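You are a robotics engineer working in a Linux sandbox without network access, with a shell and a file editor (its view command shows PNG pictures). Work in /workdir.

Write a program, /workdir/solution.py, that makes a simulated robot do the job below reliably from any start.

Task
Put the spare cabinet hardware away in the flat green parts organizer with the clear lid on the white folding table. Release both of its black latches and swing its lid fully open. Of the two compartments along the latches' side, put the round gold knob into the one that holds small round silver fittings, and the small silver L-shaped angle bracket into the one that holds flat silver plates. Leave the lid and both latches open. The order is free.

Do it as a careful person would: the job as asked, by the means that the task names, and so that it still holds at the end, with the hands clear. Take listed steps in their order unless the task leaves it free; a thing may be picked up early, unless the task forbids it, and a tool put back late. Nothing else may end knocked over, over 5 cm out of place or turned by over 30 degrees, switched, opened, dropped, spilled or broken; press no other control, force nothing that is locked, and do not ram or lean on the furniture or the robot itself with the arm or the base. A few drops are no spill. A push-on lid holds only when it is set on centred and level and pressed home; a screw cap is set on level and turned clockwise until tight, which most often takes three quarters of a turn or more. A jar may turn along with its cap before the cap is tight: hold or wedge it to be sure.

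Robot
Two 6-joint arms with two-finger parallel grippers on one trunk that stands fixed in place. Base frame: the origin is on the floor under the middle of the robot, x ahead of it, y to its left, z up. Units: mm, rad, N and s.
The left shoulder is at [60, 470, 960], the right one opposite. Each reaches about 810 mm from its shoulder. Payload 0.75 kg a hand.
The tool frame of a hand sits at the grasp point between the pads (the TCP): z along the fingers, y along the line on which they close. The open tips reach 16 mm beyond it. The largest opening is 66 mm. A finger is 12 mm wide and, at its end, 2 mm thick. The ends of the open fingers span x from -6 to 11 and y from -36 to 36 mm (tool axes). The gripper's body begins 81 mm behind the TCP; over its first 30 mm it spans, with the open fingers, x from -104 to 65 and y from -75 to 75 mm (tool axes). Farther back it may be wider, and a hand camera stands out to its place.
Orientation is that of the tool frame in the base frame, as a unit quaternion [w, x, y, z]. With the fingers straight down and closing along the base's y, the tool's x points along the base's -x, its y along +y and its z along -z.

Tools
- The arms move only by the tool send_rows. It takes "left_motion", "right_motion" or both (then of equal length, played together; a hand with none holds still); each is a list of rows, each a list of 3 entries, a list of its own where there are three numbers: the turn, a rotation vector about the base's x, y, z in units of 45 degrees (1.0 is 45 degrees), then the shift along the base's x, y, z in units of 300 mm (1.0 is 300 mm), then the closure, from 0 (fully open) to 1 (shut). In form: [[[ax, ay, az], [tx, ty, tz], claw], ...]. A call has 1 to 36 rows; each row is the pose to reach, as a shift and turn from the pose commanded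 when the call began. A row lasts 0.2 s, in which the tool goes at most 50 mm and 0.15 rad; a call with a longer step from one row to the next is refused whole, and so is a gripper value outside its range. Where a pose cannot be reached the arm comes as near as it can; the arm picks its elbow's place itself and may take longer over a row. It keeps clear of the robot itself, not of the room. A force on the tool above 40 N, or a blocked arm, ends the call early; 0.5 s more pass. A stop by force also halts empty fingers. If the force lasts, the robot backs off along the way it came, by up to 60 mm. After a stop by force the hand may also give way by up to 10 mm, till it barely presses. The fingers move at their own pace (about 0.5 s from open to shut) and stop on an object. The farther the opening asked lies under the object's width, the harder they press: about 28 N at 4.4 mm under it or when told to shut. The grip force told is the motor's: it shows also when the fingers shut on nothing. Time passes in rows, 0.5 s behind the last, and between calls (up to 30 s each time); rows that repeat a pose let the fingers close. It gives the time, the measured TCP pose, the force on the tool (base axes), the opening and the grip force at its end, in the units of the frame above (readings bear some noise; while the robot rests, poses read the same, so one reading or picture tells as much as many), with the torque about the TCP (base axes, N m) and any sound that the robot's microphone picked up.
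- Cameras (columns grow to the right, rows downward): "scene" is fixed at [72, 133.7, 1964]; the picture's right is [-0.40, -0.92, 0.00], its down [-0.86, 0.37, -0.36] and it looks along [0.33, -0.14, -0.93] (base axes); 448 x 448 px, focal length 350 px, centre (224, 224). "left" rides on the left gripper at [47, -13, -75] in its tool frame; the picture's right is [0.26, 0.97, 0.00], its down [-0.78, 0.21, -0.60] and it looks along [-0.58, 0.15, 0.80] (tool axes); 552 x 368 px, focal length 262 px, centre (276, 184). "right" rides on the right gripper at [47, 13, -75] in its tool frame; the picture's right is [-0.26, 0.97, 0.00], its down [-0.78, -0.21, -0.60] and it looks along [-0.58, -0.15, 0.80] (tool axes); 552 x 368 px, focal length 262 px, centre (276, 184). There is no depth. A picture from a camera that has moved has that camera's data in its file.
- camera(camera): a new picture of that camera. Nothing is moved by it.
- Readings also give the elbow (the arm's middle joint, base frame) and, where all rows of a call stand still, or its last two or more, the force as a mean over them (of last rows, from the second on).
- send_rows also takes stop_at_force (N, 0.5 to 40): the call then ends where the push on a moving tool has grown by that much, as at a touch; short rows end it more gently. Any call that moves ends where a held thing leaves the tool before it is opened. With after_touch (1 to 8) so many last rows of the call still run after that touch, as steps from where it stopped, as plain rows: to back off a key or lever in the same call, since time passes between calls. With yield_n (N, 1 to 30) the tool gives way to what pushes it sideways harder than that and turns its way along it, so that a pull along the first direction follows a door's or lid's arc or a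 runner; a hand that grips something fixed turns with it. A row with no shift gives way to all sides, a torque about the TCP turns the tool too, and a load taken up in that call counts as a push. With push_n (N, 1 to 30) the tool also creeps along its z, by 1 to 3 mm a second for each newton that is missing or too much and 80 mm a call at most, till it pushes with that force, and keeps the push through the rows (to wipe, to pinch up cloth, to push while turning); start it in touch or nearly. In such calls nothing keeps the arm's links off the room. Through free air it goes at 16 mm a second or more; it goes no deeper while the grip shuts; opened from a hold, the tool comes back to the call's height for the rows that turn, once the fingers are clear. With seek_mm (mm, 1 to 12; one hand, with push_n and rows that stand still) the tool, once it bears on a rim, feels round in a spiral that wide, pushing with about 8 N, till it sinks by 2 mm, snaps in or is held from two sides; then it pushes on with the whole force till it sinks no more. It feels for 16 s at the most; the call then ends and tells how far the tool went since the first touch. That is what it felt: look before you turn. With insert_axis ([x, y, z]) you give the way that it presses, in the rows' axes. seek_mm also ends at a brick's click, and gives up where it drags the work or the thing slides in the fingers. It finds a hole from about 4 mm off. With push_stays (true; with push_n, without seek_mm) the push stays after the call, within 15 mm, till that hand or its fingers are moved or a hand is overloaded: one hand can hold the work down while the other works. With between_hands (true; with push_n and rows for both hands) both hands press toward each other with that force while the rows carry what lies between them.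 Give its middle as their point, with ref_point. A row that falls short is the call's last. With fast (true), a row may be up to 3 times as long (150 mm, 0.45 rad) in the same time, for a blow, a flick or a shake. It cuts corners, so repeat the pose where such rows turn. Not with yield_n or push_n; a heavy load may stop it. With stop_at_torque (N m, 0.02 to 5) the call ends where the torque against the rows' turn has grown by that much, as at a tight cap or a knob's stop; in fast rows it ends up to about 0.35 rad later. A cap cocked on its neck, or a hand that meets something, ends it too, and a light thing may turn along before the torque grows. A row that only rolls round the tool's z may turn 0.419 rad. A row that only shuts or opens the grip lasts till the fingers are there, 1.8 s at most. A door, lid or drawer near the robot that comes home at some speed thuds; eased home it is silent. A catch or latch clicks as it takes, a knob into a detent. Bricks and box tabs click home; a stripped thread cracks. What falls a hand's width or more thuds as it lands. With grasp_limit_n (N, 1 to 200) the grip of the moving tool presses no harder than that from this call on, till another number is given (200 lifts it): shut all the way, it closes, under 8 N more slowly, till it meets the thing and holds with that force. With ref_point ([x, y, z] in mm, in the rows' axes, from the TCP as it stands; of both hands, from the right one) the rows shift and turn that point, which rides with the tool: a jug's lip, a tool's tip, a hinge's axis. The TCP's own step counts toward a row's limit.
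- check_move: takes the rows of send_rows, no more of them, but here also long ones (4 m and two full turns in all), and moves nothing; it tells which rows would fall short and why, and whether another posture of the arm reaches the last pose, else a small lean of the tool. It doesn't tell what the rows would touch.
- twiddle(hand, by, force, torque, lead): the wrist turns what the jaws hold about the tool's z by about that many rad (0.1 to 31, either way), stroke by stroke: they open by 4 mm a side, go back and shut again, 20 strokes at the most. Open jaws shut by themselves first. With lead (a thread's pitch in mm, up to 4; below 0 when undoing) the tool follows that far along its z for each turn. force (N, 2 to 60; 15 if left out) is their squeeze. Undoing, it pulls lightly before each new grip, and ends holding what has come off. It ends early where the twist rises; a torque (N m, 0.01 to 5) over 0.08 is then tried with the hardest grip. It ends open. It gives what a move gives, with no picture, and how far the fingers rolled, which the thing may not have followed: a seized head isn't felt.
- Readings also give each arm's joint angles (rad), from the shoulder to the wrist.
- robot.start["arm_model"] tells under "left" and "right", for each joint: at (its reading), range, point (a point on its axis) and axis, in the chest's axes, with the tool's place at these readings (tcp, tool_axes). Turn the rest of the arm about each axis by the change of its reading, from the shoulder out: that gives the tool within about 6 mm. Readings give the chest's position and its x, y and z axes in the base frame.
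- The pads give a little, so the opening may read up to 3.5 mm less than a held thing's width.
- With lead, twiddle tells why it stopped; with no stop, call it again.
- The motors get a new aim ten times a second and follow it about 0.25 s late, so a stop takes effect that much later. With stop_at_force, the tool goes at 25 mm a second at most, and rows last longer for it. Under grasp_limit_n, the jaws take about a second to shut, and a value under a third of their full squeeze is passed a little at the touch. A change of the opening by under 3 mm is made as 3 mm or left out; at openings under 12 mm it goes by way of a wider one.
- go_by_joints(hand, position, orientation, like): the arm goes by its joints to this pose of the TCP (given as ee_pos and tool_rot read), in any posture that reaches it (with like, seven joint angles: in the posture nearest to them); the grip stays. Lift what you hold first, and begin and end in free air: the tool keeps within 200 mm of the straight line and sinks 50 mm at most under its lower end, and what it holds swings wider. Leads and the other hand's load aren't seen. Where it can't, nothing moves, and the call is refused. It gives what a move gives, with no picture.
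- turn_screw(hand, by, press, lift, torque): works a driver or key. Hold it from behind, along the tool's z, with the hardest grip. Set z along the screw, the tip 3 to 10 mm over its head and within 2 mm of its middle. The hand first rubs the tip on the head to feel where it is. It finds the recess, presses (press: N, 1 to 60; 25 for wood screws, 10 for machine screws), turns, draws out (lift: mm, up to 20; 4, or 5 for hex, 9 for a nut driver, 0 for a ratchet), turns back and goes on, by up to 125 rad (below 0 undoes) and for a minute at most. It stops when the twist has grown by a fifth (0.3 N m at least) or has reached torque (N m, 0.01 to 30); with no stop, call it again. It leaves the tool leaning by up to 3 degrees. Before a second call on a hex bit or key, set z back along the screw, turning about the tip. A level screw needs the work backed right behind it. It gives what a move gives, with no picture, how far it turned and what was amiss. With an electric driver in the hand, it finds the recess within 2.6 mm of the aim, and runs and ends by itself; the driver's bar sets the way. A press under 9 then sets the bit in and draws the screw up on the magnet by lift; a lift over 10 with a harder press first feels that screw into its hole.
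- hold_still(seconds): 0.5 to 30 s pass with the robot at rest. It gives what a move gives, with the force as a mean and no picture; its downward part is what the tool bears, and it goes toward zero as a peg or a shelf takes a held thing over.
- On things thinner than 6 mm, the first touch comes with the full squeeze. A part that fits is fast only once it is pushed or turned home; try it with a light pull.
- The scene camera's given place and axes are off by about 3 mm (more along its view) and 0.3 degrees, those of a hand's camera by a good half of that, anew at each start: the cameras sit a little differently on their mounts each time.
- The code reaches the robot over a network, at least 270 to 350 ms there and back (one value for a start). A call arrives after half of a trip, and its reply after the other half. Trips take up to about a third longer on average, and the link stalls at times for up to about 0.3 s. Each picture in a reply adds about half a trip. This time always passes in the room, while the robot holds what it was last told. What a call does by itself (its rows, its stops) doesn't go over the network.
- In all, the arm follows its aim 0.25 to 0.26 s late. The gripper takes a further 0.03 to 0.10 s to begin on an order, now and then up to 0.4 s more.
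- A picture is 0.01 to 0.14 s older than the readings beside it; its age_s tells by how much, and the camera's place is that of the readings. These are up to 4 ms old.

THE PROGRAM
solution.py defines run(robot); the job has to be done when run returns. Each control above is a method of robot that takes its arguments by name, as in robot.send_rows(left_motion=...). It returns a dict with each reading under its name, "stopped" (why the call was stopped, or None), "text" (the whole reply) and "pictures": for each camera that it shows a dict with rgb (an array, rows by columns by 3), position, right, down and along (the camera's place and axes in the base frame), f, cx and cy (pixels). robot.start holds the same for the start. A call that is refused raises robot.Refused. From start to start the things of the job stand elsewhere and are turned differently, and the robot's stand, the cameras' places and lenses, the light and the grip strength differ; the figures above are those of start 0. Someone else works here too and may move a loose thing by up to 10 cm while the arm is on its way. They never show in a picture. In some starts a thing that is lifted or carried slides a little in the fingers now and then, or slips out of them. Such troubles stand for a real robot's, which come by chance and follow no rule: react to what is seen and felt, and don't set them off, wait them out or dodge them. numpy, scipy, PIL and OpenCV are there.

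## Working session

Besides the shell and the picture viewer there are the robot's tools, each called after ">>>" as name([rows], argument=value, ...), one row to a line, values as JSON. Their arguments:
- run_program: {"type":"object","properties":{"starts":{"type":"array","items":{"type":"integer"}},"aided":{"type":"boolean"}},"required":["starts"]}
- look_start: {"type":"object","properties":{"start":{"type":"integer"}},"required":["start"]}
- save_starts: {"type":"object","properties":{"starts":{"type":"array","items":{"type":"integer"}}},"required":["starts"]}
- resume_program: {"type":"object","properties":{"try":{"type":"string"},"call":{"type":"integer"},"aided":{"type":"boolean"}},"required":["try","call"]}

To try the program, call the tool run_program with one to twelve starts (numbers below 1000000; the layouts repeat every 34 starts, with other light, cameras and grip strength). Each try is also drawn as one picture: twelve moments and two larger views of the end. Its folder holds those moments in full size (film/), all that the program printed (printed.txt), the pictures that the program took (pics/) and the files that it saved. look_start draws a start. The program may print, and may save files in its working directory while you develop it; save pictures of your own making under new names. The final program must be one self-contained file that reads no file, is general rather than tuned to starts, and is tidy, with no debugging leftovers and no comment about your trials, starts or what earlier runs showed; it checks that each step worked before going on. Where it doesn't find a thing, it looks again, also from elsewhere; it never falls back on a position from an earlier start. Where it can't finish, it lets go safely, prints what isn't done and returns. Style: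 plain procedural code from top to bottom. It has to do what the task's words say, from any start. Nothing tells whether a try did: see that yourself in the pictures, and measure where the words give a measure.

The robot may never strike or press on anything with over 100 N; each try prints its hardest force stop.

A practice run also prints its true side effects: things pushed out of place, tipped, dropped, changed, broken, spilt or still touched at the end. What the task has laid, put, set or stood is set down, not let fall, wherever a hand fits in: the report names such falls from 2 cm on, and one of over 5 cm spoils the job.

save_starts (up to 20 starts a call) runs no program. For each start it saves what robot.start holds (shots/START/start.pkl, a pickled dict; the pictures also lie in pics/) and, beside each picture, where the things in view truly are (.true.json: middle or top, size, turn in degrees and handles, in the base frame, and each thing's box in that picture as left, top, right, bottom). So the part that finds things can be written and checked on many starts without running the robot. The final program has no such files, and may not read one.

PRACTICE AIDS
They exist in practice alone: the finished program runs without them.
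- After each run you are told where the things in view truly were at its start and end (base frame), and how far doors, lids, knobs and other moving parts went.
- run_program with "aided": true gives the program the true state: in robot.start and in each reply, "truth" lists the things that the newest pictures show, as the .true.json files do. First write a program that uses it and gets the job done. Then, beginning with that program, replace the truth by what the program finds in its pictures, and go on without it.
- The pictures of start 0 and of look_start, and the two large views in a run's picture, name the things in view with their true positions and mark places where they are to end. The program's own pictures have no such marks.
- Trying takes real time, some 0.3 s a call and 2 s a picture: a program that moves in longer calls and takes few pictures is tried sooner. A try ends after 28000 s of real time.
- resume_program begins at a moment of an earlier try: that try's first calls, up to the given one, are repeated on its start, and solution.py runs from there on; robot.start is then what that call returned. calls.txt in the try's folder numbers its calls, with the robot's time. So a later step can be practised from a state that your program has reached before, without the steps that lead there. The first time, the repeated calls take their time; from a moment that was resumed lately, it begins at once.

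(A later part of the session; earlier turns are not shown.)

>>> run_program(starts=[1020,1021,1022,1023,1024,1025,1026,1027,1028,1029,1030,1031], aided=false)

```text
start 1020: the program ran to its end; ended at 528 s after 252 calls; force stops 0; side effects: none; picture: runs/049_start1020/film.png
truly, at the start (base frame, mm): organizer left latch middle [516.0, 66.0, 957.0], turned to 0.0 degrees (shut 0.0, open 60.0); organizer right latch middle [386.0, 71.0, 957.0], turned to 0.0 degrees (shut 0.0, open 60.0); organizer lid middle [445.0, -89.0, 970.0], turned to -0.0 degrees (shut 0.0, open 105.0); brass cabinet knob middle [444.0, 148.0, 893.0], turned 87.0 degrees; organizer's front right compartment top [391.0, -13.0, 884.0], turned 180.0 degrees; angle bracket middle [509.0, 147.0, 900.0], turned -115.0 degrees; impact driver middle [480.0, -350.0, 1018.0], turned 10.0 degrees; green parts cup middle [420.0, 410.0, 935.0], turned -90.0 degrees; twist drill bit middle [400.0, -520.0, 884.0], turned -90.0 degrees; cam fitting middle [435.0, 425.0, 890.0], turned -93.0 degrees; impact driver chuck middle [559.0, -336.0, 1071.0], turned to 0.0 degrees (shut 0.0, open 360.0); cam fitting middle [436.0, 394.0, 890.0], turned -93.0 degrees; carpenter pencil middle [417.0, 330.0, 883.0], turned 0.0 degrees; impact driver battery middle [485.0, -349.0, 908.0], turned 10.0 degrees; plinth clip pack middle [500.0, 540.0, 896.0], turned 0.0 degrees; lid middle [650.0, -540.0, 1120.0], turned -90.0 degrees
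truly, at the end (base frame, mm): organizer left latch middle [447.0, 139.0, 941.0], turned to 60.0 degrees (shut 0.0, open 60.0); organizer right latch middle [320.0, 111.0, 941.0], turned to 60.0 degrees (shut 0.0, open 60.0); organizer lid middle [470.0, -263.0, 1107.0], turned to 102.5 degrees (shut 0.0, open 105.0); brass cabinet knob middle [355.0, 7.0, 897.0], turned -34.0 degrees; organizer's front right compartment top [352.0, 4.0, 884.0], turned -165.0 degrees; angle bracket middle [471.0, 24.0, 908.0], turned -141.0 degrees; organizer's front left compartment top [464.0, 29.0, 884.0], turned -165.0 degrees; twist drill bit middle [400.0, -520.0, 884.0], turned -90.0 degrees; green parts cup middle [420.0, 410.0, 935.0], turned -90.0 degrees; impact driver middle [480.0, -350.0, 1018.0], turned 10.0 degrees; impact driver chuck middle [559.0, -336.0, 1071.0], turned to 0.0 degrees (shut 0.0, open 360.0); carpenter pencil middle [418.0, 330.0, 883.0], turned 0.0 degrees; lid middle [650.0, -540.0, 1120.0], turned -90.0 degrees; impact driver battery middle [485.0, -349.0, 908.0], turned 10.0 degrees
truly, parts that move: organizer left latch turns from 0 (shut) to 60 (open) degrees: 0 at the start, 0 to 60 on the way, 60 at the end; organizer right latch turns from 0 (shut) to 60 (open) degrees: 0 at the start, 0 to 60 on the way, 60 at the end; organizer lid turns from 0 (shut) to 105 (open) degrees: -0 at the start, -0 to 102.5 on the way, 102.5 at the end; impact driver chuck turns from 0 (shut) to 360 (open) degrees: 0 at the start, 0 to 0 on the way, 0 at the end; impact driver battery release catch turns from 0 (shut) to 14 (open) degrees: -0 at the start, -0 to -0 on the way, -0 at the end; open hinge carton right flap turns from 0 (shut) to 120 (open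) degrees: 92 at the start, 92 to 92.1 on the way, 92.1 at the end; impact driver direction switch slides from 0 (shut) to 7 (open) mm: 0 at the start, 0 to 0 on the way, 0 at the end; impact driver trigger slides from 0 (shut) to 8 (open) mm: -0 at the start, -0 to -0 on the way, -0 at the end

start 1021: the program ran to its end; ended at 475 s after 248 calls; force stops 0; side effects: none; picture: runs/049_start1021/film.png
truly, at the start (base frame, mm): organizer left latch middle [467.0, 89.0, 957.0], turned to 0.0 degrees (shut 0.0, open 60.0); organizer right latch middle [337.0, 79.0, 957.0], turned to 0.0 degrees (shut 0.0, open 60.0); organizer lid middle [414.0, -73.0, 970.0], turned to -0.0 degrees (shut 0.0, open 105.0); brass cabinet knob middle [405.0, 222.0, 893.0], turned 88.0 degrees; organizer's front right compartment top [351.0, -3.0, 884.0], turned -174.0 degrees; angle bracket middle [339.0, 206.0, 900.0], turned -102.0 degrees; organizer's front left compartment top [465.0, 5.0, 884.0], turned -174.0 degrees; green parts cup middle [370.0, 460.0, 935.0], turned -90.0 degrees; impact driver middle [430.0, -300.0, 1018.0], turned 10.0 degrees; cam fitting middle [355.0, 475.0, 890.0], turned -95.0 degrees; cam fitting middle [354.0, 446.0, 890.0], turned -88.0 degrees; twist drill bit middle [350.0, -470.0, 884.0], turned -90.0 degrees; cam fitting middle [385.0, 475.0, 890.0], turned -93.0 degrees; cam fitting middle [386.0, 444.0, 890.0], turned -93.0 degrees; impact driver chuck middle [509.0, -286.0, 1071.0], turned to 0.0 degrees (shut 0.0, open 360.0); carpenter pencil middle [367.0, 380.0, 883.0], turned 0.0 degrees
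truly, at the end (base frame, mm): organizer left latch middle [461.0, 148.0, 941.0], turned to 60.0 degrees (shut 0.0, open 60.0); organizer right latch middle [331.0, 137.0, 941.0], turned to 60.0 degrees (shut 0.0, open 60.0); organizer lid middle [429.0, -259.0, 1106.0], turned to 104.6 degrees (shut 0.0, open 105.0); brass cabinet knob middle [337.0, 21.0, 897.0], turned 17.0 degrees; organizer's front right compartment top [348.0, 27.0, 884.0], turned -173.0 degrees; angle bracket middle [462.0, 34.0, 909.0], turned -127.0 degrees; organizer's front left compartment top [462.0, 36.0, 884.0], turned -173.0 degrees; green parts cup middle [370.0, 460.0, 935.0], turned -90.0 degrees; twist drill bit middle [350.0, -470.0, 884.0], turned -90.0 degrees; impact driver middle [430.0, -300.0, 1018.0], turned 10.0 degrees; lid middle [600.0, -490.0, 1120.0], turned -90.0 degrees; carpenter pencil middle [368.0, 380.0, 883.0], turned 0.0 degrees; impact driver chuck middle [509.0, -286.0, 1071.0], turned to 0.0 degrees (shut 0.0, open 360.0); water bottle middle [600.0, -490.0, 1001.0], turned -90.0 degrees; impact driver battery middle [435.0, -299.0, 908.0], turned 10.0 degrees; cup hinge middle [400.0, 300.0, 888.0], turned -30.0 degrees
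truly, parts that move: organizer left latch turns from 0 (shut) to 60 (open) degrees: 0 at the start, 0 to 60 on the way, 60 at the end; organizer right latch turns from 0 (shut) to 60 (open) degrees: 0 at the start, 0 to 60 on the way, 60 at the end; organizer lid turns from 0 (shut) to 105 (open) degrees: -0 at the start, -0 to 104.6 on the way, 104.6 at the end; impact driver chuck turns from 0 (shut) to 360 (open) degrees: 0 at the start, 0 to 0 on the way, 0 at the end; open hinge carton front flap turns from 0 (shut) to 120 (open) degrees: 61.5 at the start, 61.5 to 61.5 on the way, 61.5 at the end; open hinge carton right flap turns from 0 (shut) to 120 (open) degrees: 92 at the start, 92 to 92 on the way, 92 at the end; impact driver battery release catch turns from 0 (shut) to 14 (open) degrees: -0 at the start, -0 to -0 on the way, -0 at the end

start 1022: the program ran to its end; ended at 623 s after 282 calls; force stops 1, the hardest at 40 N; side effects: none; picture: runs/049_start1022/film.png
truly, at the start (base frame, mm): organizer left latch middle [550.0, -3.0, 957.0], turned to 0.0 degrees (shut 0.0, open 60.0); organizer right latch middle [421.0, 12.0, 957.0], turned to 0.0 degrees (shut 0.0, open 60.0); organizer lid middle [467.0, -152.0, 970.0], turned to -0.0 degrees (shut 0.0, open 105.0); brass cabinet knob middle [387.0, 104.0, 893.0], turned -83.0 degrees; organizer's front right compartment top [419.0, -72.0, 884.0], turned 175.0 degrees; angle bracket middle [303.0, 110.0, 900.0], turned 112.0 degrees; organizer's front left compartment top [533.0, -85.0, 884.0], turned 175.0 degrees; impact driver middle [380.0, -400.0, 1018.0], turned 10.0 degrees; impact driver chuck middle [459.0, -386.0, 1071.0], turned to 0.0 degrees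 (shut 0.0, open 360.0); green parts cup middle [320.0, 360.0, 935.0], turned -90.0 degrees; impact driver battery middle [385.0, -399.0, 908.0], turned 10.0 degrees; lid middle [550.0, -590.0, 1120.0], turned -90.0 degrees; plinth clip pack middle [400.0, 490.0, 896.0], turned 0.0 degrees; cam fitting middle [305.0, 375.0, 890.0], turned -95.0 degrees; cam fitting middle [335.0, 375.0, 890.0], turned -93.0 degrees; twist drill bit middle [300.0, -570.0, 884.0], turned -90.0 degrees
truly, at the end (base frame, mm): organizer left latch middle [537.0, 64.0, 941.0], turned to 60.0 degrees (shut 0.0, open 60.0); organizer right latch middle [407.0, 64.0, 941.0], turned to 60.0 degrees (shut 0.0, open 60.0); organizer lid middle [470.0, -336.0, 1107.0], turned to 103.5 degrees (shut 0.0, open 105.0); brass cabinet knob middle [409.0, -47.0, 897.0], turned 74.0 degrees; organizer's front right compartment top [414.0, -47.0, 884.0], turned -178.0 degrees; angle bracket middle [545.0, -53.0, 908.0], turned -5.0 degrees; organizer's front left compartment top [528.0, -48.0, 884.0], turned -178.0 degrees; impact driver middle [380.0, -400.0, 1018.0], turned 10.0 degrees; impact driver direction switch middle [391.0, -402.0, 1039.0], slid to 0.0 (shut 0.0, open 7.0); impact driver chuck middle [459.0, -386.0, 1071.0], turned to 0.0 degrees (shut 0.0, open 360.0); twist drill bit middle [300.0, -570.0, 884.0], turned -90.0 degrees; impact driver battery middle [385.0, -399.0, 908.0], turned 10.0 degrees; water bottle middle [550.0, -590.0, 1001.0], turned -90.0 degrees; impact driver battery release catch middle [444.0, -389.0, 908.0], turned to -0.0 degrees (shut 0.0, open 14.0); carpenter pencil middle [318.0, 280.0, 883.0], turned 0.0 degrees
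truly, parts that move: organizer left latch turns from 0 (shut) to 60 (open) degrees: 0 at the start, 0 to 60 on the way, 60 at the end; organizer right latch turns from 0 (shut) to 60 (open) degrees: 0 at the start, 0 to 60 on the way, 60 at the end; organizer lid turns from 0 (shut) to 105 (open) degrees: -0 at the start, -0 to 103.6 on the way, 103.5 at the end; impact driver chuck turns from 0 (shut) to 360 (open) degrees: 0 at the start, 0 to 0 on the way, 0 at the end; impact driver battery release catch turns from 0 (shut) to 14 (open) degrees: -0 at the start, -0 to -0 on the way, -0 at the end; impact driver direction switch slides from 0 (shut) to 7 (open) mm: 0 at the start, 0 to 0 on the way, 0 at the end; open hinge carton front flap turns from 0 (shut) to 120 (open) degrees: 61.5 at the start, 61.5 to 61.5 on the way, 61.5 at the end; open hinge carton right flap turns from 0 (shut) to 120 (open) degrees: 92 at the start, 92 to 92 on the way, 92 at the end

start 1023: the program ran to its end; ended at 2453 s after 680 calls; force stops 14, the hardest at 67 N; side effects: organizer was pushed out of place; picture: runs/049_start1023/film.png
truly, at the start (base frame, mm): organizer left latch middle [600.0, -196.0, 957.0], turned to 0.0 degrees (shut 0.0, open 60.0); organizer right latch middle [518.0, -96.0, 957.0], turned to 0.0 degrees (shut 0.0, open 60.0); organizer lid middle [437.0, -246.0, 970.0], turned to -0.0 degrees (shut 0.0, open 105.0); brass cabinet knob middle [444.0, 15.0, 893.0], turned -28.0 degrees; organizer's front right compartment top [458.0, -155.0, 884.0], turned 131.0 degrees; angle bracket middle [345.0, 3.0, 900.0], turned -180.0 degrees; organizer's front left compartment top [531.0, -243.0, 884.0], turned 131.0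 degrees; impact driver middle [430.0, -500.0, 1018.0], turned 10.0 degrees; impact driver chuck middle [509.0, -486.0, 1071.0], turned to 0.0 degrees (shut 0.0, open 360.0); impact driver battery middle [435.0, -499.0, 908.0], turned 10.0 degrees; door damper middle [390.0, -364.0, 891.0], turned 131.0 degrees; plinth clip pack middle [450.0, 390.0, 896.0], turned 0.0 degrees; impact driver battery release catch middle [494.0, -489.0, 908.0], turned to -0.0 degrees (shut 0.0, open 14.0); green parts cup middle [370.0, 260.0, 935.0], turned -90.0 degrees; fluted dowel middle [330.0, -291.0, 889.0], turned 134.0 degrees; door damper middle [439.0, -324.0, 891.0], turned 133.0 degrees
truly, at the end (base frame, mm): organizer left latch middle [485.0, -35.0, 941.0], turned to 60.0 degrees (shut 0.0, open 60.0); organizer right latch middle [359.0, -5.0, 941.0], turned to 59.9 degrees (shut 0.0, open 60.0); organizer lid middle [379.0, -201.0, 970.0], turned to -0.0 degrees (shut 0.0, open 105.0); brass cabinet knob middle [444.0, 15.0, 893.0], turned -28.0 degrees; organizer's front right compartment top [341.0, -116.0, 884.0], turned 169.0 degrees; angle bracket middle [366.0, 35.0, 900.0], turned -117.0 degrees; organizer's front left compartment top [452.0, -142.0, 884.0], turned 169.0 degrees; impact driver middle [458.0, -484.0, 1018.0], turned -1.0 degrees; impact driver chuck middle [538.0, -486.0, 1071.0], turned to 0.0 degrees (shut 0.0, open 360.0); twist drill bit middle [350.0, -670.0, 884.0], turned -90.0 degrees; impact driver battery middle [463.0, -484.0, 908.0], turned -1.0 degrees; lid middle [600.0, -690.0, 1120.0], turned -90.0 degrees; impact driver battery release catch middle [523.0, -485.0, 908.0], turned to -0.0 degrees (shut 0.0, open 14.0); plinth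 clip pack middle [450.0, 390.0, 896.0], turned 0.0 degrees; door damper middle [433.0, -331.0, 891.0], turned 171.0 degrees; green parts cup middle [370.0, 260.0, 935.0], turned -90.0 degrees
truly, parts that move: organizer left latch turns from 0 (shut) to 60 (open) degrees: 0 at the start, 0 to 60 on the way, 60 at the end; organizer right latch turns from 0 (shut) to 60 (open) degrees: 0 at the start, 0 to 60 on the way, 59.9 at the end; organizer lid turns from 0 (shut) to 105 (open) degrees: -0 at the start, -0 to 18.6 on the way, -0 at the end; impact driver chuck turns from 0 (shut) to 360 (open) degrees: 0 at the start, 0 to 0 on the way, 0 at the end; impact driver battery release catch turns from 0 (shut) to 14 (open) degrees: -0 at the start, -0 to -0 on the way, -0 at the end; impact driver trigger slides from 0 (shut) to 8 (open) mm: -0 at the start, -0 to -0 on the way, -0 at the end; impact driver direction switch slides from 0 (shut) to 7 (open) mm: 0 at the start, 0 to 0 on the way, 0 at the end
Setback: the lid doesn't open.
Setback: the lid doesn't open.
Setback: the lid doesn't open.
Setback: the lid doesn't open.
Not done: the knob isn't put away.
Not done: the bracket isn't put away.
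Not done: the lid isn't fully open.
Not done: the organizer isn't back in its place.

start 1024: the program ran to its end; ended at 377 s after 185 calls; force stops 0; side effects: none; picture: runs/049_start1024/film.png
truly, at the start (base frame, mm): organizer left latch middle [362.0, -49.0, 957.0], turned to 0.0 degrees (shut 0.0, open 60.0); organizer right latch middle [484.0, -93.0, 957.0], turned to 0.0 degrees (shut 0.0, open 60.0); organizer lid middle [476.0, 77.0, 970.0], turned to -0.0 degrees (shut 0.0, open 105.0); brass cabinet knob middle [393.0, 317.0, 893.0], turned 60.0 degrees; angle bracket middle [340.0, 320.0, 900.0], turned -90.0 degrees; organizer's front left compartment top [397.0, 27.0, 884.0], turned -18.0 degrees; green parts cup middle [370.0, 560.0, 935.0], turned -90.0 degrees; carpenter pencil middle [367.0, 480.0, 883.0], turned 0.0 degrees; cam fitting middle [354.0, 546.0, 890.0], turned -88.0 degrees; cam fitting middle [386.0, 544.0, 890.0], turned -93.0 degrees; cam fitting middle [355.0, 575.0, 890.0], turned -95.0 degrees; twist drill bit middle [350.0, -370.0, 884.0], turned -90.0 degrees; cup hinge middle [400.0, 400.0, 888.0], turned -30.0 degrees; cam fitting middle [385.0, 575.0, 890.0], turned -93.0 degrees; lid middle [600.0, -390.0, 1120.0], turned -90.0 degrees; impact driver middle [430.0, -200.0, 1018.0], turned 10.0 degrees
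truly, at the end (base frame, mm): organizer left latch middle [283.0, -38.0, 941.0], turned to 60.0 degrees (shut 0.0, open 60.0); organizer right latch middle [389.0, -113.0, 941.0], turned to 60.0 degrees (shut 0.0, open 60.0); organizer lid middle [570.0, 253.0, 1105.0], turned to 104.6 degrees (shut 0.0, open 105.0); brass cabinet knob middle [449.0, -21.0, 897.0], turned 15.0 degrees; organizer's front right compartment top [447.0, -17.0, 884.0], turned -33.0 degrees; angle bracket middle [355.0, 50.0, 909.0], turned -143.0 degrees; organizer's front left compartment top [354.0, 49.0, 884.0], turned -33.0 degrees; green parts cup middle [370.0, 560.0, 935.0], turned -90.0 degrees; cam fitting middle [355.0, 575.0, 890.0], turned -95.0 degrees; cam fitting middle [385.0, 575.0, 890.0], turned -93.0 degrees; carpenter pencil middle [368.0, 480.0, 883.0], turned 0.0 degrees; cup hinge middle [400.0, 400.0, 888.0], turned -30.0 degrees; twist drill bit middle [350.0, -370.0, 884.0], turned -90.0 degrees; plinth clip pack middle [450.0, 690.0, 896.0], turned 0.0 degrees; lid middle [600.0, -390.0, 1120.0], turned -90.0 degrees; hinge pack middle [560.0, 475.0, 919.0], turned 9.0 degrees
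truly, parts that move: organizer left latch turns from 0 (shut) to 60 (open) degrees: 0 at the start, 0 to 60 on the way, 60 at the end; organizer right latch turns from 0 (shut) to 60 (open) degrees: 0 at the start, 0 to 60 on the way, 60 at the end; organizer lid turns from 0 (shut) to 105 (open) degrees: -0 at the start, -0 to 104.6 on the way, 104.6 at the end; impact driver chuck turns from 0 (shut) to 360 (open) degrees: 0 at the start, 0 to 0 on the way, 0 at the end; impact driver trigger slides from 0 (shut) to 8 (open) mm: -0 at the start, -0 to -0 on the way, -0 at the end; impact driver direction switch slides from 0 (shut) to 7 (open) mm: 0 at the start, 0 to 0 on the way, 0 at the end; impact driver battery release catch turns from 0 (shut) to 14 (open) degrees: -0 at the start, -0 to -0 on the way, -0 at the end

start 1025: the program ran to its end; ended at 506 s after 235 calls; force stops 0; side effects: none; picture: runs/049_start1025/film.png
truly, at the start (base frame, mm): organizer left latch middle [538.0, 50.0, 957.0], turned to 0.0 degrees (shut 0.0, open 60.0); organizer right latch middle [409.0, 42.0, 957.0], turned to 0.0 degrees (shut 0.0, open 60.0); organizer lid middle [483.0, -111.0, 970.0], turned to -0.0 degrees (shut 0.0, open 105.0); brass cabinet knob middle [393.0, 126.0, 893.0], turned 7.0 degrees; organizer's front right compartment top [422.0, -41.0, 884.0], turned -175.0 degrees; angle bracket middle [324.0, 111.0, 900.0], turned -96.0 degrees; impact driver middle [430.0, -400.0, 1018.0], turned 10.0 degrees; impact driver chuck middle [509.0, -386.0, 1071.0], turned to 0.0 degrees (shut 0.0, open 360.0); green parts cup middle [370.0, 360.0, 935.0], turned -90.0 degrees; cam fitting middle [355.0, 375.0, 890.0],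 turned -95.0 degrees; impact driver battery middle [435.0, -399.0, 908.0], turned 10.0 degrees; twist drill bit middle [350.0, -570.0, 884.0], turned -90.0 degrees; cam fitting middle [385.0, 375.0, 890.0], turned -93.0 degrees; plinth clip pack middle [450.0, 490.0, 896.0], turned 0.0 degrees; cam fitting middle [354.0, 346.0, 890.0], turned -88.0 degrees; cam fitting middle [386.0, 344.0, 890.0], turned -93.0 degrees
truly, at the end (base frame, mm): organizer left latch middle [511.0, 94.0, 943.0], turned to 55.6 degrees (shut 0.0, open 60.0); organizer right latch middle [381.0, 87.0, 941.0], turned to 60.0 degrees (shut 0.0, open 60.0); organizer lid middle [472.0, -312.0, 1105.0], turned to 105.0 degrees (shut 0.0, open 105.0); brass cabinet knob middle [396.0, -25.0, 897.0], turned -161.0 degrees; organizer's front right compartment top [396.0, -23.0, 884.0], turned -174.0 degrees; angle bracket middle [512.0, -23.0, 907.0], turned -148.0 degrees; organizer's front left compartment top [510.0, -16.0, 884.0], turned -174.0 degrees; impact driver middle [430.0, -400.0, 1018.0], turned 10.0 degrees; impact driver direction switch middle [441.0, -402.0, 1039.0], slid to 0.0 (shut 0.0, open 7.0); twist drill bit middle [350.0, -570.0, 884.0], turned -90.0 degrees; impact driver chuck middle [509.0, -386.0, 1071.0], turned to 0.0 degrees (shut 0.0, open 360.0); green parts cup middle [370.0, 360.0, 935.0], turned -90.0 degrees; plinth clip pack middle [450.0, 490.0, 896.0], turned 0.0 degrees; impact driver battery middle [435.0, -399.0, 908.0], turned 10.0 degrees; cam fitting middle [355.0, 375.0, 890.0], turned -95.0 degrees; cam fitting middle [385.0, 375.0, 890.0], turned -93.0 degrees
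truly, parts that move: organizer left latch turns from 0 (shut) to 60 (open) degrees: 0 at the start, 0 to 60 on the way, 55.6 at the end; organizer right latch turns from 0 (shut) to 60 (open) degrees: 0 at the start, 0 to 60 on the way, 60 at the end; organizer lid turns from 0 (shut) to 105 (open) degrees: -0 at the start, -0 to 105 on the way, 105 at the end; impact driver chuck turns from 0 (shut) to 360 (open) degrees: 0 at the start, 0 to 0 on the way, 0 at the end; impact driver battery release catch turns from 0 (shut) to 14 (open) degrees: -0 at the start, -0 to -0 on the way, -0 at the end; open hinge carton front flap turns from 0 (shut) to 120 (open) degrees: 62 at the start, 61.3 to 62 on the way, 61.3 at the end; open hinge carton right flap turns from 0 (shut) to 120 (open) degrees: 92 at the start, 92 to 92 on the way, 92 at the end; impact driver direction switch slides from 0 (shut) to 7 (open) mm: 0 at the start, 0 to 0 on the way, 0 at the end

start 1026: the program ran to its end; ended at 251 s after 149 calls; force stops 0; side effects: none; picture: runs/049_start1026/film.png
truly, at the start (base frame, mm): organizer left latch middle [227.0, 199.0, 957.0], turned to 0.0 degrees (shut 0.0, open 60.0); organizer right latch middle [246.0, 70.0, 957.0], turned to 0.0 degrees (shut 0.0, open 60.0); organizer lid middle [392.0, 158.0, 970.0], turned to -0.0 degrees (shut 0.0, open 105.0); brass cabinet knob middle [357.0, 351.0, 893.0], turned -66.0 degrees; angle bracket middle [281.0, 337.0, 900.0], turned -54.0 degrees; organizer's front left compartment top [310.0, 203.0, 884.0], turned -80.0 degrees; green parts cup middle [320.0, 610.0, 935.0], turned -90.0 degrees; cup hinge middle [350.0, 450.0, 888.0], turned -30.0 degrees; carpenter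 pencil middle [317.0, 530.0, 883.0], turned 0.0 degrees; cam fitting middle [305.0, 625.0, 890.0], turned -95.0 degrees; cam fitting middle [335.0, 625.0, 890.0], turned -93.0 degrees; twist drill bit middle [300.0, -320.0, 884.0], turned -90.0 degrees; hinge pack middle [510.0, 525.0, 919.0], turned 9.0 degrees; hinge pack middle [490.0, 502.0, 893.0], turned 1.0 degrees; water bottle middle [550.0, -340.0, 1001.0], turned -90.0 degrees; hinge pack middle [520.0, 550.0, 893.0], turned 3.0 degrees
truly, at the end (base frame, mm): organizer left latch middle [194.0, 204.0, 941.0], turned to 60.0 degrees (shut 0.0, open 60.0); organizer right latch middle [210.0, 75.0, 941.0], turned to 60.0 degrees (shut 0.0, open 60.0); organizer lid middle [603.0, 188.0, 1105.0], turned to 105.0 degrees (shut 0.0, open 105.0); brass cabinet knob middle [318.0, 95.0, 897.0], turned -95.0 degrees; organizer's front right compartment top [319.0, 96.0, 884.0], turned -81.0 degrees; angle bracket middle [306.0, 210.0, 907.0], turned -131.0 degrees; organizer's front left compartment top [305.0, 209.0, 884.0], turned -81.0 degrees; green parts cup middle [320.0, 610.0, 935.0], turned -90.0 degrees; carpenter pencil middle [317.0, 530.0, 883.0], turned 0.0 degrees; cup hinge middle [350.0, 450.0, 888.0], turned -30.0 degrees; plinth clip pack middle [400.0, 740.0, 896.0], turned 0.0 degrees; hinge pack middle [510.0, 525.0, 919.0], turned 9.0 degrees; hinge pack middle [490.0, 502.0, 893.0], turned 1.0 degrees; hinge pack middle [520.0, 550.0, 893.0], turned 3.0 degrees; open hinge carton front flap middle [612.0, 670.0, 986.0], turned to 61.5 degrees (shut 0.0, open 120.0); water bottle middle [550.0, -340.0, 1001.0], turned -90.0 degrees
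truly, parts that move: organizer left latch turns from 0 (shut) to 60 (open) degrees: 0 at the start, 0 to 60 on the way, 60 at the end; organizer right latch turns from 0 (shut) to 60 (open) degrees: 0 at the start, 0 to 60 on the way, 60 at the end; organizer lid turns from 0 (shut) to 105 (open) degrees: -0 at the start, -0 to 105 on the way, 105 at the end; impact driver chuck turns from 0 (shut) to 360 (open) degrees: 0 at the start, 0 to 0 on the way, 0 at the end; open hinge carton front flap turns from 0 (shut) to 120 (open) degrees: 61.7 at the start, 61.5 to 61.7 on the way, 61.5 at the end

start 1027: the program ran to its end; ended at 552 s after 250 calls; force stops 0; side effects: none; picture: runs/049_start1027/film.png
truly, at the start (base frame, mm): organizer left latch middle [419.0, -166.0, 957.0], turned to 0.0 degrees (shut 0.0, open 60.0); organizer right latch middle [548.0, -179.0, 957.0], turned to 0.0 degrees (shut 0.0, open 60.0); organizer lid middle [500.0, -16.0, 970.0], turned to -0.0 degrees (shut 0.0, open 105.0); brass cabinet knob middle [458.0, 212.0, 893.0], turned -1.0 degrees; organizer's front right compartment top [549.0, -95.0, 884.0], turned -4.0 degrees; angle bracket middle [323.0, 211.0, 900.0], turned -96.0 degrees; organizer's front left compartment top [435.0, -84.0, 884.0], turned -4.0 degrees; green parts cup middle [370.0, 460.0, 935.0], turned -90.0 degrees; impact driver middle [430.0, -300.0, 1018.0], turned 10.0 degrees; cam fitting middle [355.0, 475.0, 890.0], turned -95.0 degrees; cam fitting middle [354.0, 446.0, 890.0], turned -88.0 degrees; twist drill bit middle [350.0, -470.0, 884.0], turned -90.0 degrees; cam fitting middle [385.0, 475.0, 890.0], turned -93.0 degrees; cam fitting middle [386.0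, 444.0, 890.0], turned -93.0 degrees; impact driver chuck middle [509.0, -286.0, 1071.0], turned to 0.0 degrees (shut 0.0, open 360.0); carpenter pencil middle [367.0, 380.0, 883.0], turned 0.0 degrees
truly, at the end (base frame, mm): organizer left latch middle [336.0, -143.0, 941.0], turned to 60.0 degrees (shut 0.0, open 60.0); organizer right latch middle [456.0, -193.0, 942.0], turned to 56.4 degrees (shut 0.0, open 60.0); organizer lid middle [553.0, 203.0, 1105.0], turned to 105.0 degrees (shut 0.0, open 105.0); brass cabinet knob middle [484.0, -93.0, 897.0], turned -122.0 degrees; organizer's front right compartment top [491.0, -88.0, 884.0], turned -21.0 degrees; angle bracket middle [391.0, -41.0, 909.0], turned -134.0 degrees; organizer's front left compartment top [386.0, -44.0, 884.0], turned -21.0 degrees; green parts cup middle [370.0, 460.0, 935.0], turned -90.0 degrees; cam fitting middle [355.0, 475.0, 890.0], turned -95.0 degrees; cam fitting middle [385.0, 475.0, 890.0], turned -93.0 degrees; twist drill bit middle [350.0, -470.0, 884.0], turned -90.0 degrees; impact driver middle [431.0, -303.0, 1018.0], turned 9.0 degrees; carpenter pencil middle [367.0, 380.0, 883.0], turned 0.0 degrees; impact driver chuck middle [510.0, -291.0, 1071.0], turned to 0.0 degrees (shut 0.0, open 360.0); cup hinge middle [400.0, 300.0, 888.0], turned -30.0 degrees; water bottle middle [600.0, -490.0, 1001.0], turned -90.0 degrees
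truly, parts that move: organizer left latch turns from 0 (shut) to 60 (open) degrees: 0 at the start, 0 to 60 on the way, 60 at the end; organizer right latch turns from 0 (shut) to 60 (open) degrees: 0 at the start, 0 to 60 on the way, 56.4 at the end; organizer lid turns from 0 (shut) to 105 (open) degrees: -0 at the start, -0 to 105 on the way, 105 at the end; impact driver chuck turns from 0 (shut) to 360 (open) degrees: 0 at the start, 0 to 0 on the way, 0 at the end; impact driver battery release catch turns from 0 (shut) to 14 (open) degrees: -0 at the start, -0 to -0 on the way, -0 at the end; impact driver direction switch slides from 0 (shut) to 7 (open) mm: 0 at the start, 0 to 0 on the way, 0 at the end; impact driver trigger slides from 0 (shut) to 8 (open) mm: -0 at the start, -0 to -0 on the way, -0 at the end

start 1028: the program ran to its end; ended at 707 s after 346 calls; force stops 2, the hardest at 40 N; side effects: none; picture: runs/049_start1028/film.png
truly, at the start (base frame, mm): organizer left latch middle [402.0, -182.0, 957.0], turned to 0.0 degrees (shut 0.0, open 60.0); organizer right latch middle [529.0, -206.0, 957.0], turned to 0.0 degrees (shut 0.0, open 60.0); organizer lid middle [494.0, -39.0, 970.0], turned to -0.0 degrees (shut 0.0, open 105.0); brass cabinet knob middle [385.0, 214.0, 893.0], turned -7.0 degrees; organizer's front right compartment top [537.0, -122.0, 884.0], turned -9.0 degrees; angle bracket middle [331.0, 214.0, 900.0], turned -58.0 degrees; organizer's front left compartment top [425.0, -101.0, 884.0], turned -9.0 degrees; green parts cup middle [370.0, 460.0, 935.0], turned -90.0 degrees; impact driver middle [430.0, -300.0, 1018.0], turned 10.0 degrees; cam fitting middle [355.0, 475.0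, 890.0], turned -95.0 degrees; cam fitting middle [354.0, 446.0, 890.0], turned -88.0 degrees; twist drill bit middle [350.0, -470.0, 884.0], turned -90.0 degrees; cam fitting middle [385.0, 475.0, 890.0], turned -93.0 degrees; cam fitting middle [386.0, 444.0, 890.0], turned -93.0 degrees; impact driver chuck middle [509.0, -286.0, 1071.0], turned to 0.0 degrees (shut 0.0, open 360.0); carpenter pencil middle [367.0, 380.0, 883.0], turned 0.0 degrees
truly, at the end (base frame, mm): organizer left latch middle [323.0, -144.0, 941.0], turned to 60.0 degrees (shut 0.0, open 60.0); organizer right latch middle [433.0, -214.0, 941.0], turned to 60.0 degrees (shut 0.0, open 60.0); organizer lid middle [593.0, 163.0, 1105.0], turned to 105.0 degrees (shut 0.0, open 105.0); brass cabinet knob middle [479.0, -121.0, 897.0], turned 88.0 degrees; organizer's front right compartment top [485.0, -115.0, 884.0], turned -30.0 degrees; angle bracket middle [393.0, -47.0, 904.0], turned -122.0 degrees; organizer's front left compartment top [389.0, -54.0, 884.0], turned -30.0 degrees; green parts cup middle [370.0, 460.0, 935.0], turned -90.0 degrees; cam fitting middle [355.0, 475.0, 890.0], turned -95.0 degrees; twist drill bit middle [350.0, -470.0, 884.0], turned -90.0 degrees; cam fitting middle [385.0, 475.0, 890.0], turned -93.0 degrees; impact driver middle [430.0, -302.0, 1018.0], turned 12.0 degrees; plinth clip pack middle [450.0, 590.0, 896.0], turned 0.0 degrees; carpenter pencil middle [367.0, 380.0, 883.0], turned 0.0 degrees; impact driver chuck middle [508.0, -286.0, 1071.0], turned to 0.0 degrees (shut 0.0, open 360.0); water bottle middle [600.0, -490.0, 1001.0], turned -90.0 degrees
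truly, parts that move: organizer left latch turns from 0 (shut) to 60 (open) degrees: 0 at the start, 0 to 60 on the way, 60 at the end; organizer right latch turns from 0 (shut) to 60 (open) degrees: 0 at the start, 0 to 60 on the way, 60 at the end; organizer lid turns from 0 (shut) to 105 (open) degrees: -0 at the start, -0 to 105 on the way, 105 at the end; impact driver chuck turns from 0 (shut) to 360 (open) degrees: 0 at the start, 0 to 0 on the way, 0 at the end; impact driver battery release catch turns from 0 (shut) to 14 (open) degrees: -0 at the start, -0 to -0 on the way, -0 at the end; impact driver direction switch slides from 0 (shut) to 7 (open) mm: 0 at the start, 0 to 0 on the way, 0 at the end; impact driver trigger slides from 0 (shut) to 8 (open) mm: -0 at the start, -0 to -0 on the way, -0 at the end

start 1029: the program ran to its end; ended at 482 s after 239 calls; force stops 0; side effects: none; picture: runs/049_start1029/film.png
truly, at the start (base frame, mm): organizer left latch middle [543.0, 87.0, 957.0], turned to 0.0 degrees (shut 0.0, open 60.0); organizer right latch middle [415.0, 70.0, 957.0], turned to 0.0 degrees (shut 0.0, open 60.0); organizer lid middle [500.0, -78.0, 970.0], turned to -0.0 degrees (shut 0.0, open 105.0); brass cabinet knob middle [473.0, 177.0, 893.0], turned -84.0 degrees; organizer's front right compartment top [433.0, -12.0, 884.0], turned -171.0 degrees; angle bracket middle [405.0, 159.0, 900.0], turned 152.0 degrees; organizer's front left compartment top [546.0, 3.0, 884.0], turned -171.0 degrees; impact driver middle [480.0, -350.0, 1018.0], turned 10.0 degrees; impact driver direction switch middle [491.0, -352.0, 1039.0], slid to 0.0 (shut 0.0, open 7.0); green parts cup middle [420.0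, 410.0, 935.0], turned -90.0 degrees; impact driver trigger middle [513.0, -344.0, 1025.0], slid to -0.0 (shut 0.0, open 8.0); twist drill bit middle [400.0, -520.0, 884.0], turned -90.0 degrees; cam fitting middle [435.0, 425.0, 890.0], turned -93.0 degrees; impact driver chuck middle [559.0, -336.0, 1071.0], turned to 0.0 degrees (shut 0.0, open 360.0); cam fitting middle [436.0, 394.0, 890.0], turned -93.0 degrees; carpenter pencil middle [417.0, 330.0, 883.0], turned 0.0 degrees
truly, at the end (base frame, mm): organizer left latch middle [524.0, 151.0, 941.0], turned to 60.0 degrees (shut 0.0, open 60.0); organizer right latch middle [395.0, 133.0, 941.0], turned to 60.0 degrees (shut 0.0, open 60.0); organizer lid middle [518.0, -258.0, 1105.0], turned to 105.0 degrees (shut 0.0, open 105.0); brass cabinet knob middle [416.0, 29.0, 897.0], turned -156.0 degrees; organizer's front right compartment top [419.0, 23.0, 884.0], turned -170.0 degrees; angle bracket middle [527.0, 31.0, 906.0], turned -107.0 degrees; organizer's front left compartment top [532.0, 40.0, 884.0], turned -170.0 degrees; green parts cup middle [420.0, 410.0, 935.0], turned -90.0 degrees; twist drill bit middle [400.0, -520.0, 884.0], turned -90.0 degrees; impact driver middle [480.0, -350.0, 1018.0], turned 10.0 degrees; impact driver trigger middle [513.0, -344.0, 1025.0], slid to -0.0 (shut 0.0, open 8.0); impact driver chuck middle [559.0, -336.0, 1071.0], turned to 0.0 degrees (shut 0.0, open 360.0); carpenter pencil middle [418.0, 330.0, 883.0], turned 0.0 degrees; lid middle [650.0, -540.0, 1120.0], turned -90.0 degrees; impact driver battery middle [485.0, -349.0, 908.0], turned 10.0 degrees
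truly, parts that move: organizer left latch turns from 0 (shut) to 60 (open) degrees: 0 at the start, 0 to 60 on the way, 60 at the end; organizer right latch turns from 0 (shut) to 60 (open) degrees: 0 at the start, 0 to 60 on the way, 60 at the end; organizer lid turns from 0 (shut) to 105 (open) degrees: -0 at the start, -0 to 105 on the way, 105 at the end; impact driver direction switch slides from 0 (shut) to 7 (open) mm: 0 at the start, 0 to 0 on the way, 0 at the end; impact driver trigger slides from 0 (shut) to 8 (open) mm: -0 at the start, -0 to -0 on the way, -0 at the end; impact driver chuck turns from 0 (shut) to 360 (open) degrees: 0 at the start, 0 to 0 on the way, 0 at the end; impact driver battery release catch turns from 0 (shut) to 14 (open) degrees: -0 at the start, -0 to -0 on the way, -0 at the end; open hinge carton front flap turns from 0 (shut) to 120 (open) degrees: 62 at the start, 61.3 to 62 on the way, 61.3 at the end

start 1030: the program ran to its end; ended at 362 s after 214 calls; force stops 0; side effects: none; picture: runs/049_start1030/film.png
truly, at the start (base frame, mm): organizer left latch middle [269.0, -178.0, 957.0], turned to 0.0 degrees (shut 0.0, open 60.0); organizer right latch middle [283.0, -307.0, 957.0], turned to 0.0 degrees (shut 0.0, open 60.0); organizer lid middle [433.0, -226.0, 970.0], turned to -0.0 degrees (shut 0.0, open 105.0); brass cabinet knob middle [329.0, -11.0, 893.0], turned -70.0 degrees; organizer's front right compartment top [365.0, -291.0, 884.0], turned -82.0 degrees; angle bracket middle [299.0, 52.0, 900.0], turned 164.0 degrees; organizer's front left compartment top [353.0, -177.0, 884.0], turned -82.0 degrees; impact driver middle [380.0, -450.0, 1018.0], turned 10.0 degrees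; impact driver chuck middle [459.0, -436.0, 1071.0], turned to 0.0 degrees (shut 0.0, open 360.0); impact driver battery middle [385.0, -449.0, 908.0], turned 10.0 degrees; plinth clip pack middle [400.0, 440.0, 896.0], turned 0.0 degrees; green parts cup middle [320.0, 310.0, 935.0], turned -90.0 degrees; lid middle [550.0, -640.0, 1120.0], turned -90.0 degrees; cam fitting middle [305.0, 325.0, 890.0], turned -95.0 degrees; cam fitting middle [335.0, 325.0, 890.0], turned -93.0 degrees; cam fitting middle [337.0, -318.0, 890.0], turned -86.0 degrees
truly, at the end (base frame, mm): organizer left latch middle [217.0, -215.0, 941.0], turned to 60.0 degrees (shut 0.0, open 60.0); organizer right latch middle [263.0, -337.0, 941.0], turned to 60.0 degrees (shut 0.0, open 60.0); organizer lid middle [610.0, -138.0, 1108.0], turned to 101.7 degrees (shut 0.0, open 105.0); brass cabinet knob middle [371.0, -290.0, 897.0], turned -72.0 degrees; organizer's front right compartment top [364.0, -291.0, 884.0], turned -68.0 degrees; angle bracket middle [321.0, -184.0, 907.0], turned 89.0 degrees; organizer's front left compartment top [325.0, -184.0, 884.0], turned -68.0 degrees; impact driver middle [380.0, -450.0, 1018.0], turned 10.0 degrees; impact driver chuck middle [459.0, -436.0, 1071.0], turned to 0.0 degrees (shut 0.0, open 360.0); twist drill bit middle [300.0, -620.0, 884.0], turned -90.0 degrees; lid middle [550.0, -640.0, 1120.0], turned -90.0 degrees; impact driver battery middle [385.0, -449.0, 908.0], turned 10.0 degrees; plinth clip pack middle [400.0, 440.0, 896.0], turned 0.0 degrees; green parts cup middle [320.0, 310.0, 935.0], turned -90.0 degrees; water bottle middle [550.0, -640.0, 1001.0], turned -90.0 degrees; cam fitting middle [305.0, 325.0, 890.0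], turned -95.0 degrees
truly, parts that move: organizer left latch turns from 0 (shut) to 60 (open) degrees: 0 at the start, 0 to 60 on the way, 60 at the end; organizer right latch turns from 0 (shut) to 60 (open) degrees: 0 at the start, 0 to 60 on the way, 60 at the end; organizer lid turns from 0 (shut) to 105 (open) degrees: -0 at the start, -0 to 101.7 on the way, 101.7 at the end; impact driver chuck turns from 0 (shut) to 360 (open) degrees: 0 at the start, 0 to 0 on the way, 0 at the end; impact driver trigger slides from 0 (shut) to 8 (open) mm: -0 at the start, -0 to -0 on the way, -0 at the end

start 1031: the program ran to its end; ended at 536 s after 246 calls; force stops 0; side effects: none; picture: runs/049_start1031/film.png
truly, at the start (base frame, mm): organizer left latch middle [328.0, -107.0, 957.0], turned to 0.0 degrees (shut 0.0, open 60.0); organizer right latch middle [457.0, -117.0, 957.0], turned to 0.0 degrees (shut 0.0, open 60.0); organizer lid middle [406.0, 45.0, 970.0], turned to -0.0 degrees (shut 0.0, open 105.0); brass cabinet knob middle [382.0, 277.0, 893.0], turned -122.0 degrees; angle bracket middle [311.0, 272.0, 900.0], turned 131.0 degrees; green parts cup middle [320.0, 510.0, 935.0], turned -90.0 degrees; lid middle [550.0, -440.0, 1120.0], turned -90.0 degrees; impact driver middle [380.0, -250.0, 1018.0], turned 10.0 degrees; cam fitting middle [304.0, 496.0, 890.0], turned -88.0 degrees; cam fitting middle [336.0, 494.0, 890.0], turned -93.0 degrees; cam fitting middle [305.0, 525.0, 890.0], turned -95.0 degrees; cam fitting middle [335.0, 525.0, 890.0], turned -93.0 degrees; carpenter pencil middle [317.0, 430.0, 883.0], turned 0.0 degrees; twist drill bit middle [300.0, -420.0, 884.0], turned -90.0 degrees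; impact driver chuck middle [459.0, -236.0, 1071.0], turned to 0.0 degrees (shut 0.0, open 360.0); cup hinge middle [350.0, 350.0, 888.0], turned -30.0 degrees
truly, at the end (base frame, mm): organizer left latch middle [257.0, -84.0, 941.0], turned to 60.0 degrees (shut 0.0, open 60.0); organizer right latch middle [379.0, -128.0, 941.0], turned to 60.0 degrees (shut 0.0, open 60.0); organizer lid middle [454.0, 272.0, 1106.0], turned to 104.3 degrees (shut 0.0, open 105.0); brass cabinet knob middle [408.0, -20.0, 897.0], turned -32.0 degrees; organizer's front right compartment top [410.0, -21.0, 884.0], turned -18.0 degrees; angle bracket middle [307.0, 22.0, 909.0], turned -56.0 degrees; organizer's front left compartment top [302.0, 18.0, 884.0], turned -18.0 degrees; green parts cup middle [320.0, 510.0, 935.0], turned -90.0 degrees; cam fitting middle [305.0, 525.0, 890.0], turned -95.0 degrees; cam fitting middle [335.0, 525.0, 890.0], turned -93.0 degrees; lid middle [550.0, -440.0, 1120.0], turned -90.0 degrees; twist drill bit middle [300.0, -420.0, 884.0], turned -90.0 degrees; plinth clip pack middle [399.0, 640.0, 896.0], turned 0.0 degrees; carpenter pencil middle [317.0, 430.0, 883.0], turned 0.0 degrees; impact driver middle [380.0, -250.0, 1018.0], turned 10.0 degrees; cup hinge middle [350.0, 350.0, 888.0], turned -30.0 degrees
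truly, parts that move: organizer left latch turns from 0 (shut) to 60 (open) degrees: 0 at the start, 0 to 60 on the way, 60 at the end; organizer right latch turns from 0 (shut) to 60 (open) degrees: 0 at the start, 0 to 60 on the way, 60 at the end; organizer lid turns from 0 (shut) to 105 (open) degrees: -0 at the start, -0 to 104.3 on the way, 104.3 at the end; impact driver chuck turns from 0 (shut) to 360 (open) degrees: 0 at the start, 0 to 0 on the way, 0 at the end; open hinge carton front flap turns from 0 (shut) to 120 (open) degrees: 62 at the start, 61.2 to 62 on the way, 61.2 at the end; open hinge carton right flap turns from 0 (shut) to 120 (open) degrees: 92 at the start, 92 to 92.1 on the way, 92.1 at the end; impact driver battery release catch turns from 0 (shut) to 14 (open) degrees: -0 at the start, -0 to -0 on the way, -0 at the end; impact driver direction switch slides from 0 (shut) to 7 (open) mm: 0 at the start, 0 to 0 on the way, 0 at the end
```

View /workdir/runs/049_start1023/film.png

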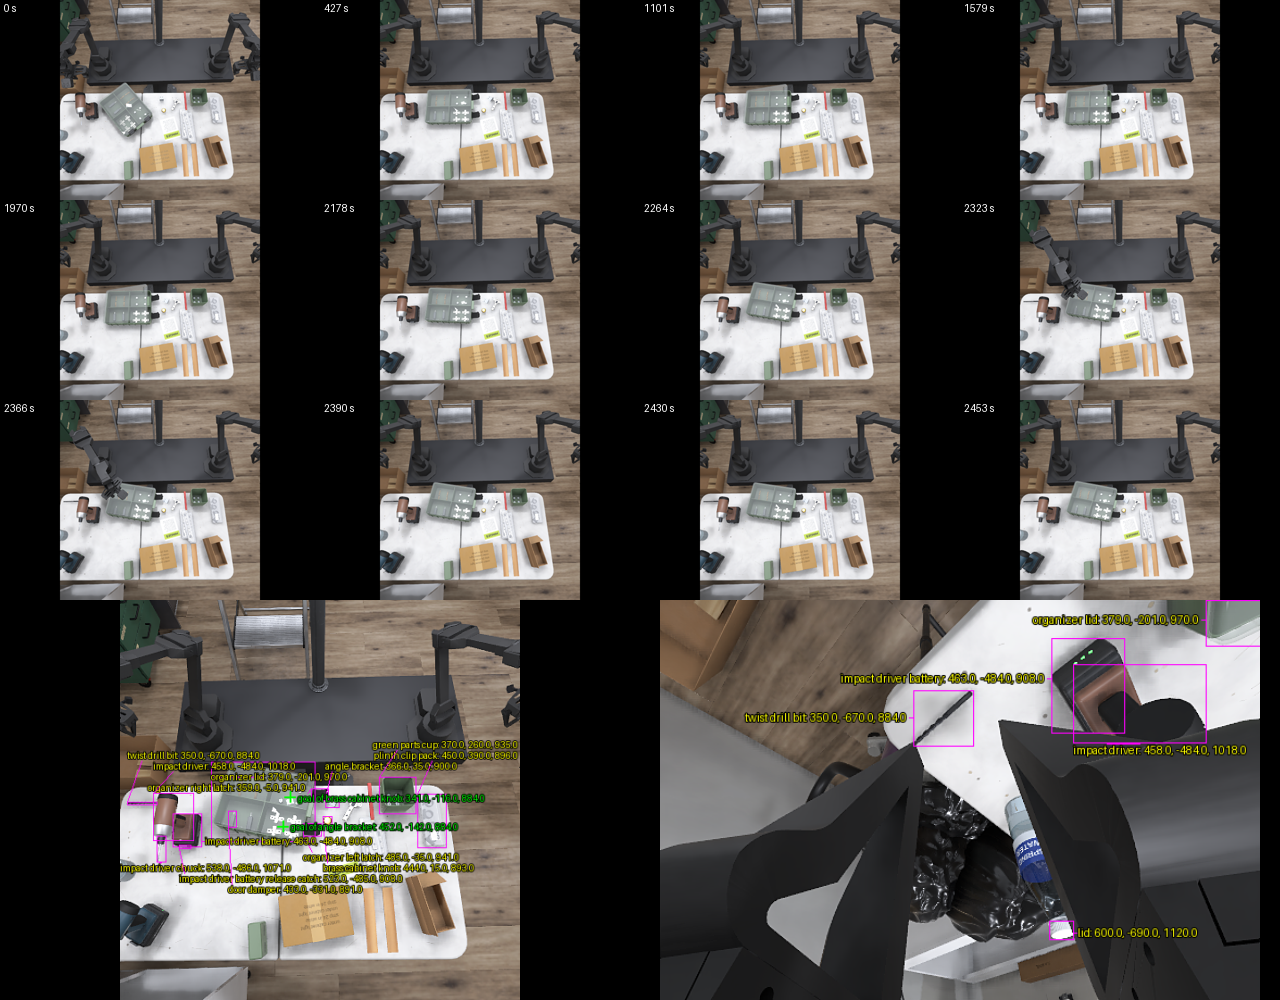

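```bash
cd /workdir; ls runs/049_start1023; ls runs/049_start1023/pics | wc -l; head -c 1500 runs/049_start1023/calls.txt; grep -n -i "stop\|force" runs/049_start1023/calls.txt | cut -c1-200 | head -30
```

```text
calls.txt
film
film.png
pics
printed.txt
solution.py
420
1 0.2 s camera
2 4.1 s send_rows
3 6.2 s send_rows
4 6.5 s camera
5 7.3 s camera
6 11.1 s send_rows
7 11.4 s camera
8 13.9 s send_rows
9 14.2 s camera
10 16.3 s send_rows
11 16.7 s camera
12 22.2 s send_rows
13 22.4 s camera
14 30.8 s send_rows
15 31.0 s camera
16 37.5 s send_rows
17 42.6 s send_rows
18 42.9 s camera
19 45.6 s send_rows
20 45.9 s camera
21 71.4 s send_rows
22 71.7 s camera
23 75.0 s send_rows
24 75.2 s camera
25 81.1 s send_rows
26 81.4 s camera
27 87.9 s send_rows
28 92.8 s send_rows
29 93.1 s camera
30 94.9 s send_rows
31 95.9 s send_rows
32 96.2 s camera
33 97.8 s send_rows
34 98.9 s send_rows
35 100.1 s send_rows
36 101.8 s send_rows
37 103.0 s send_rows
38 105.0 s send_rows
39 106.0 s send_rows
40 107.2 s send_rows
41 108.3 s send_rows
42 109.4 s send_rows
43 110.6 s send_rows
44 112.3 s send_rows
45 113.9 s send_rows
46 114.2 s camera
47 118.8 s send_rows
48 119.1 s camera
49 125.8 s send_rows
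50 126.0 s camera
51 128.0 s send_rows
52 129.0 s send_rows
53 130.0 s send_rows
54 130.3 s camera
55 132.0 s send_rows
56 133.0 s send_rows
57 134.2 s send_rows
58 136.0 s send_rows
59 137.2 s send_rows
60 138.6 s send_rows
61 139.7 s send_rows
62 140.9 s send_rows
63 141.9 s send_rows
64 142.9 s send_rows
65 144.1 s send_rows
66 145.1 s send_rows
67 146.0 s send_rows
68 147.5 s send_rows
69 149.1 s send_rows
70 149.4 s camera
71 157.0 s send_rows
72 161.2 s send_rows
73 162.2 s send_rows
74 164.2 s send_rows
75 167.2 s send_rows
76 168.7 s send_rows
77 169.9 s s
```

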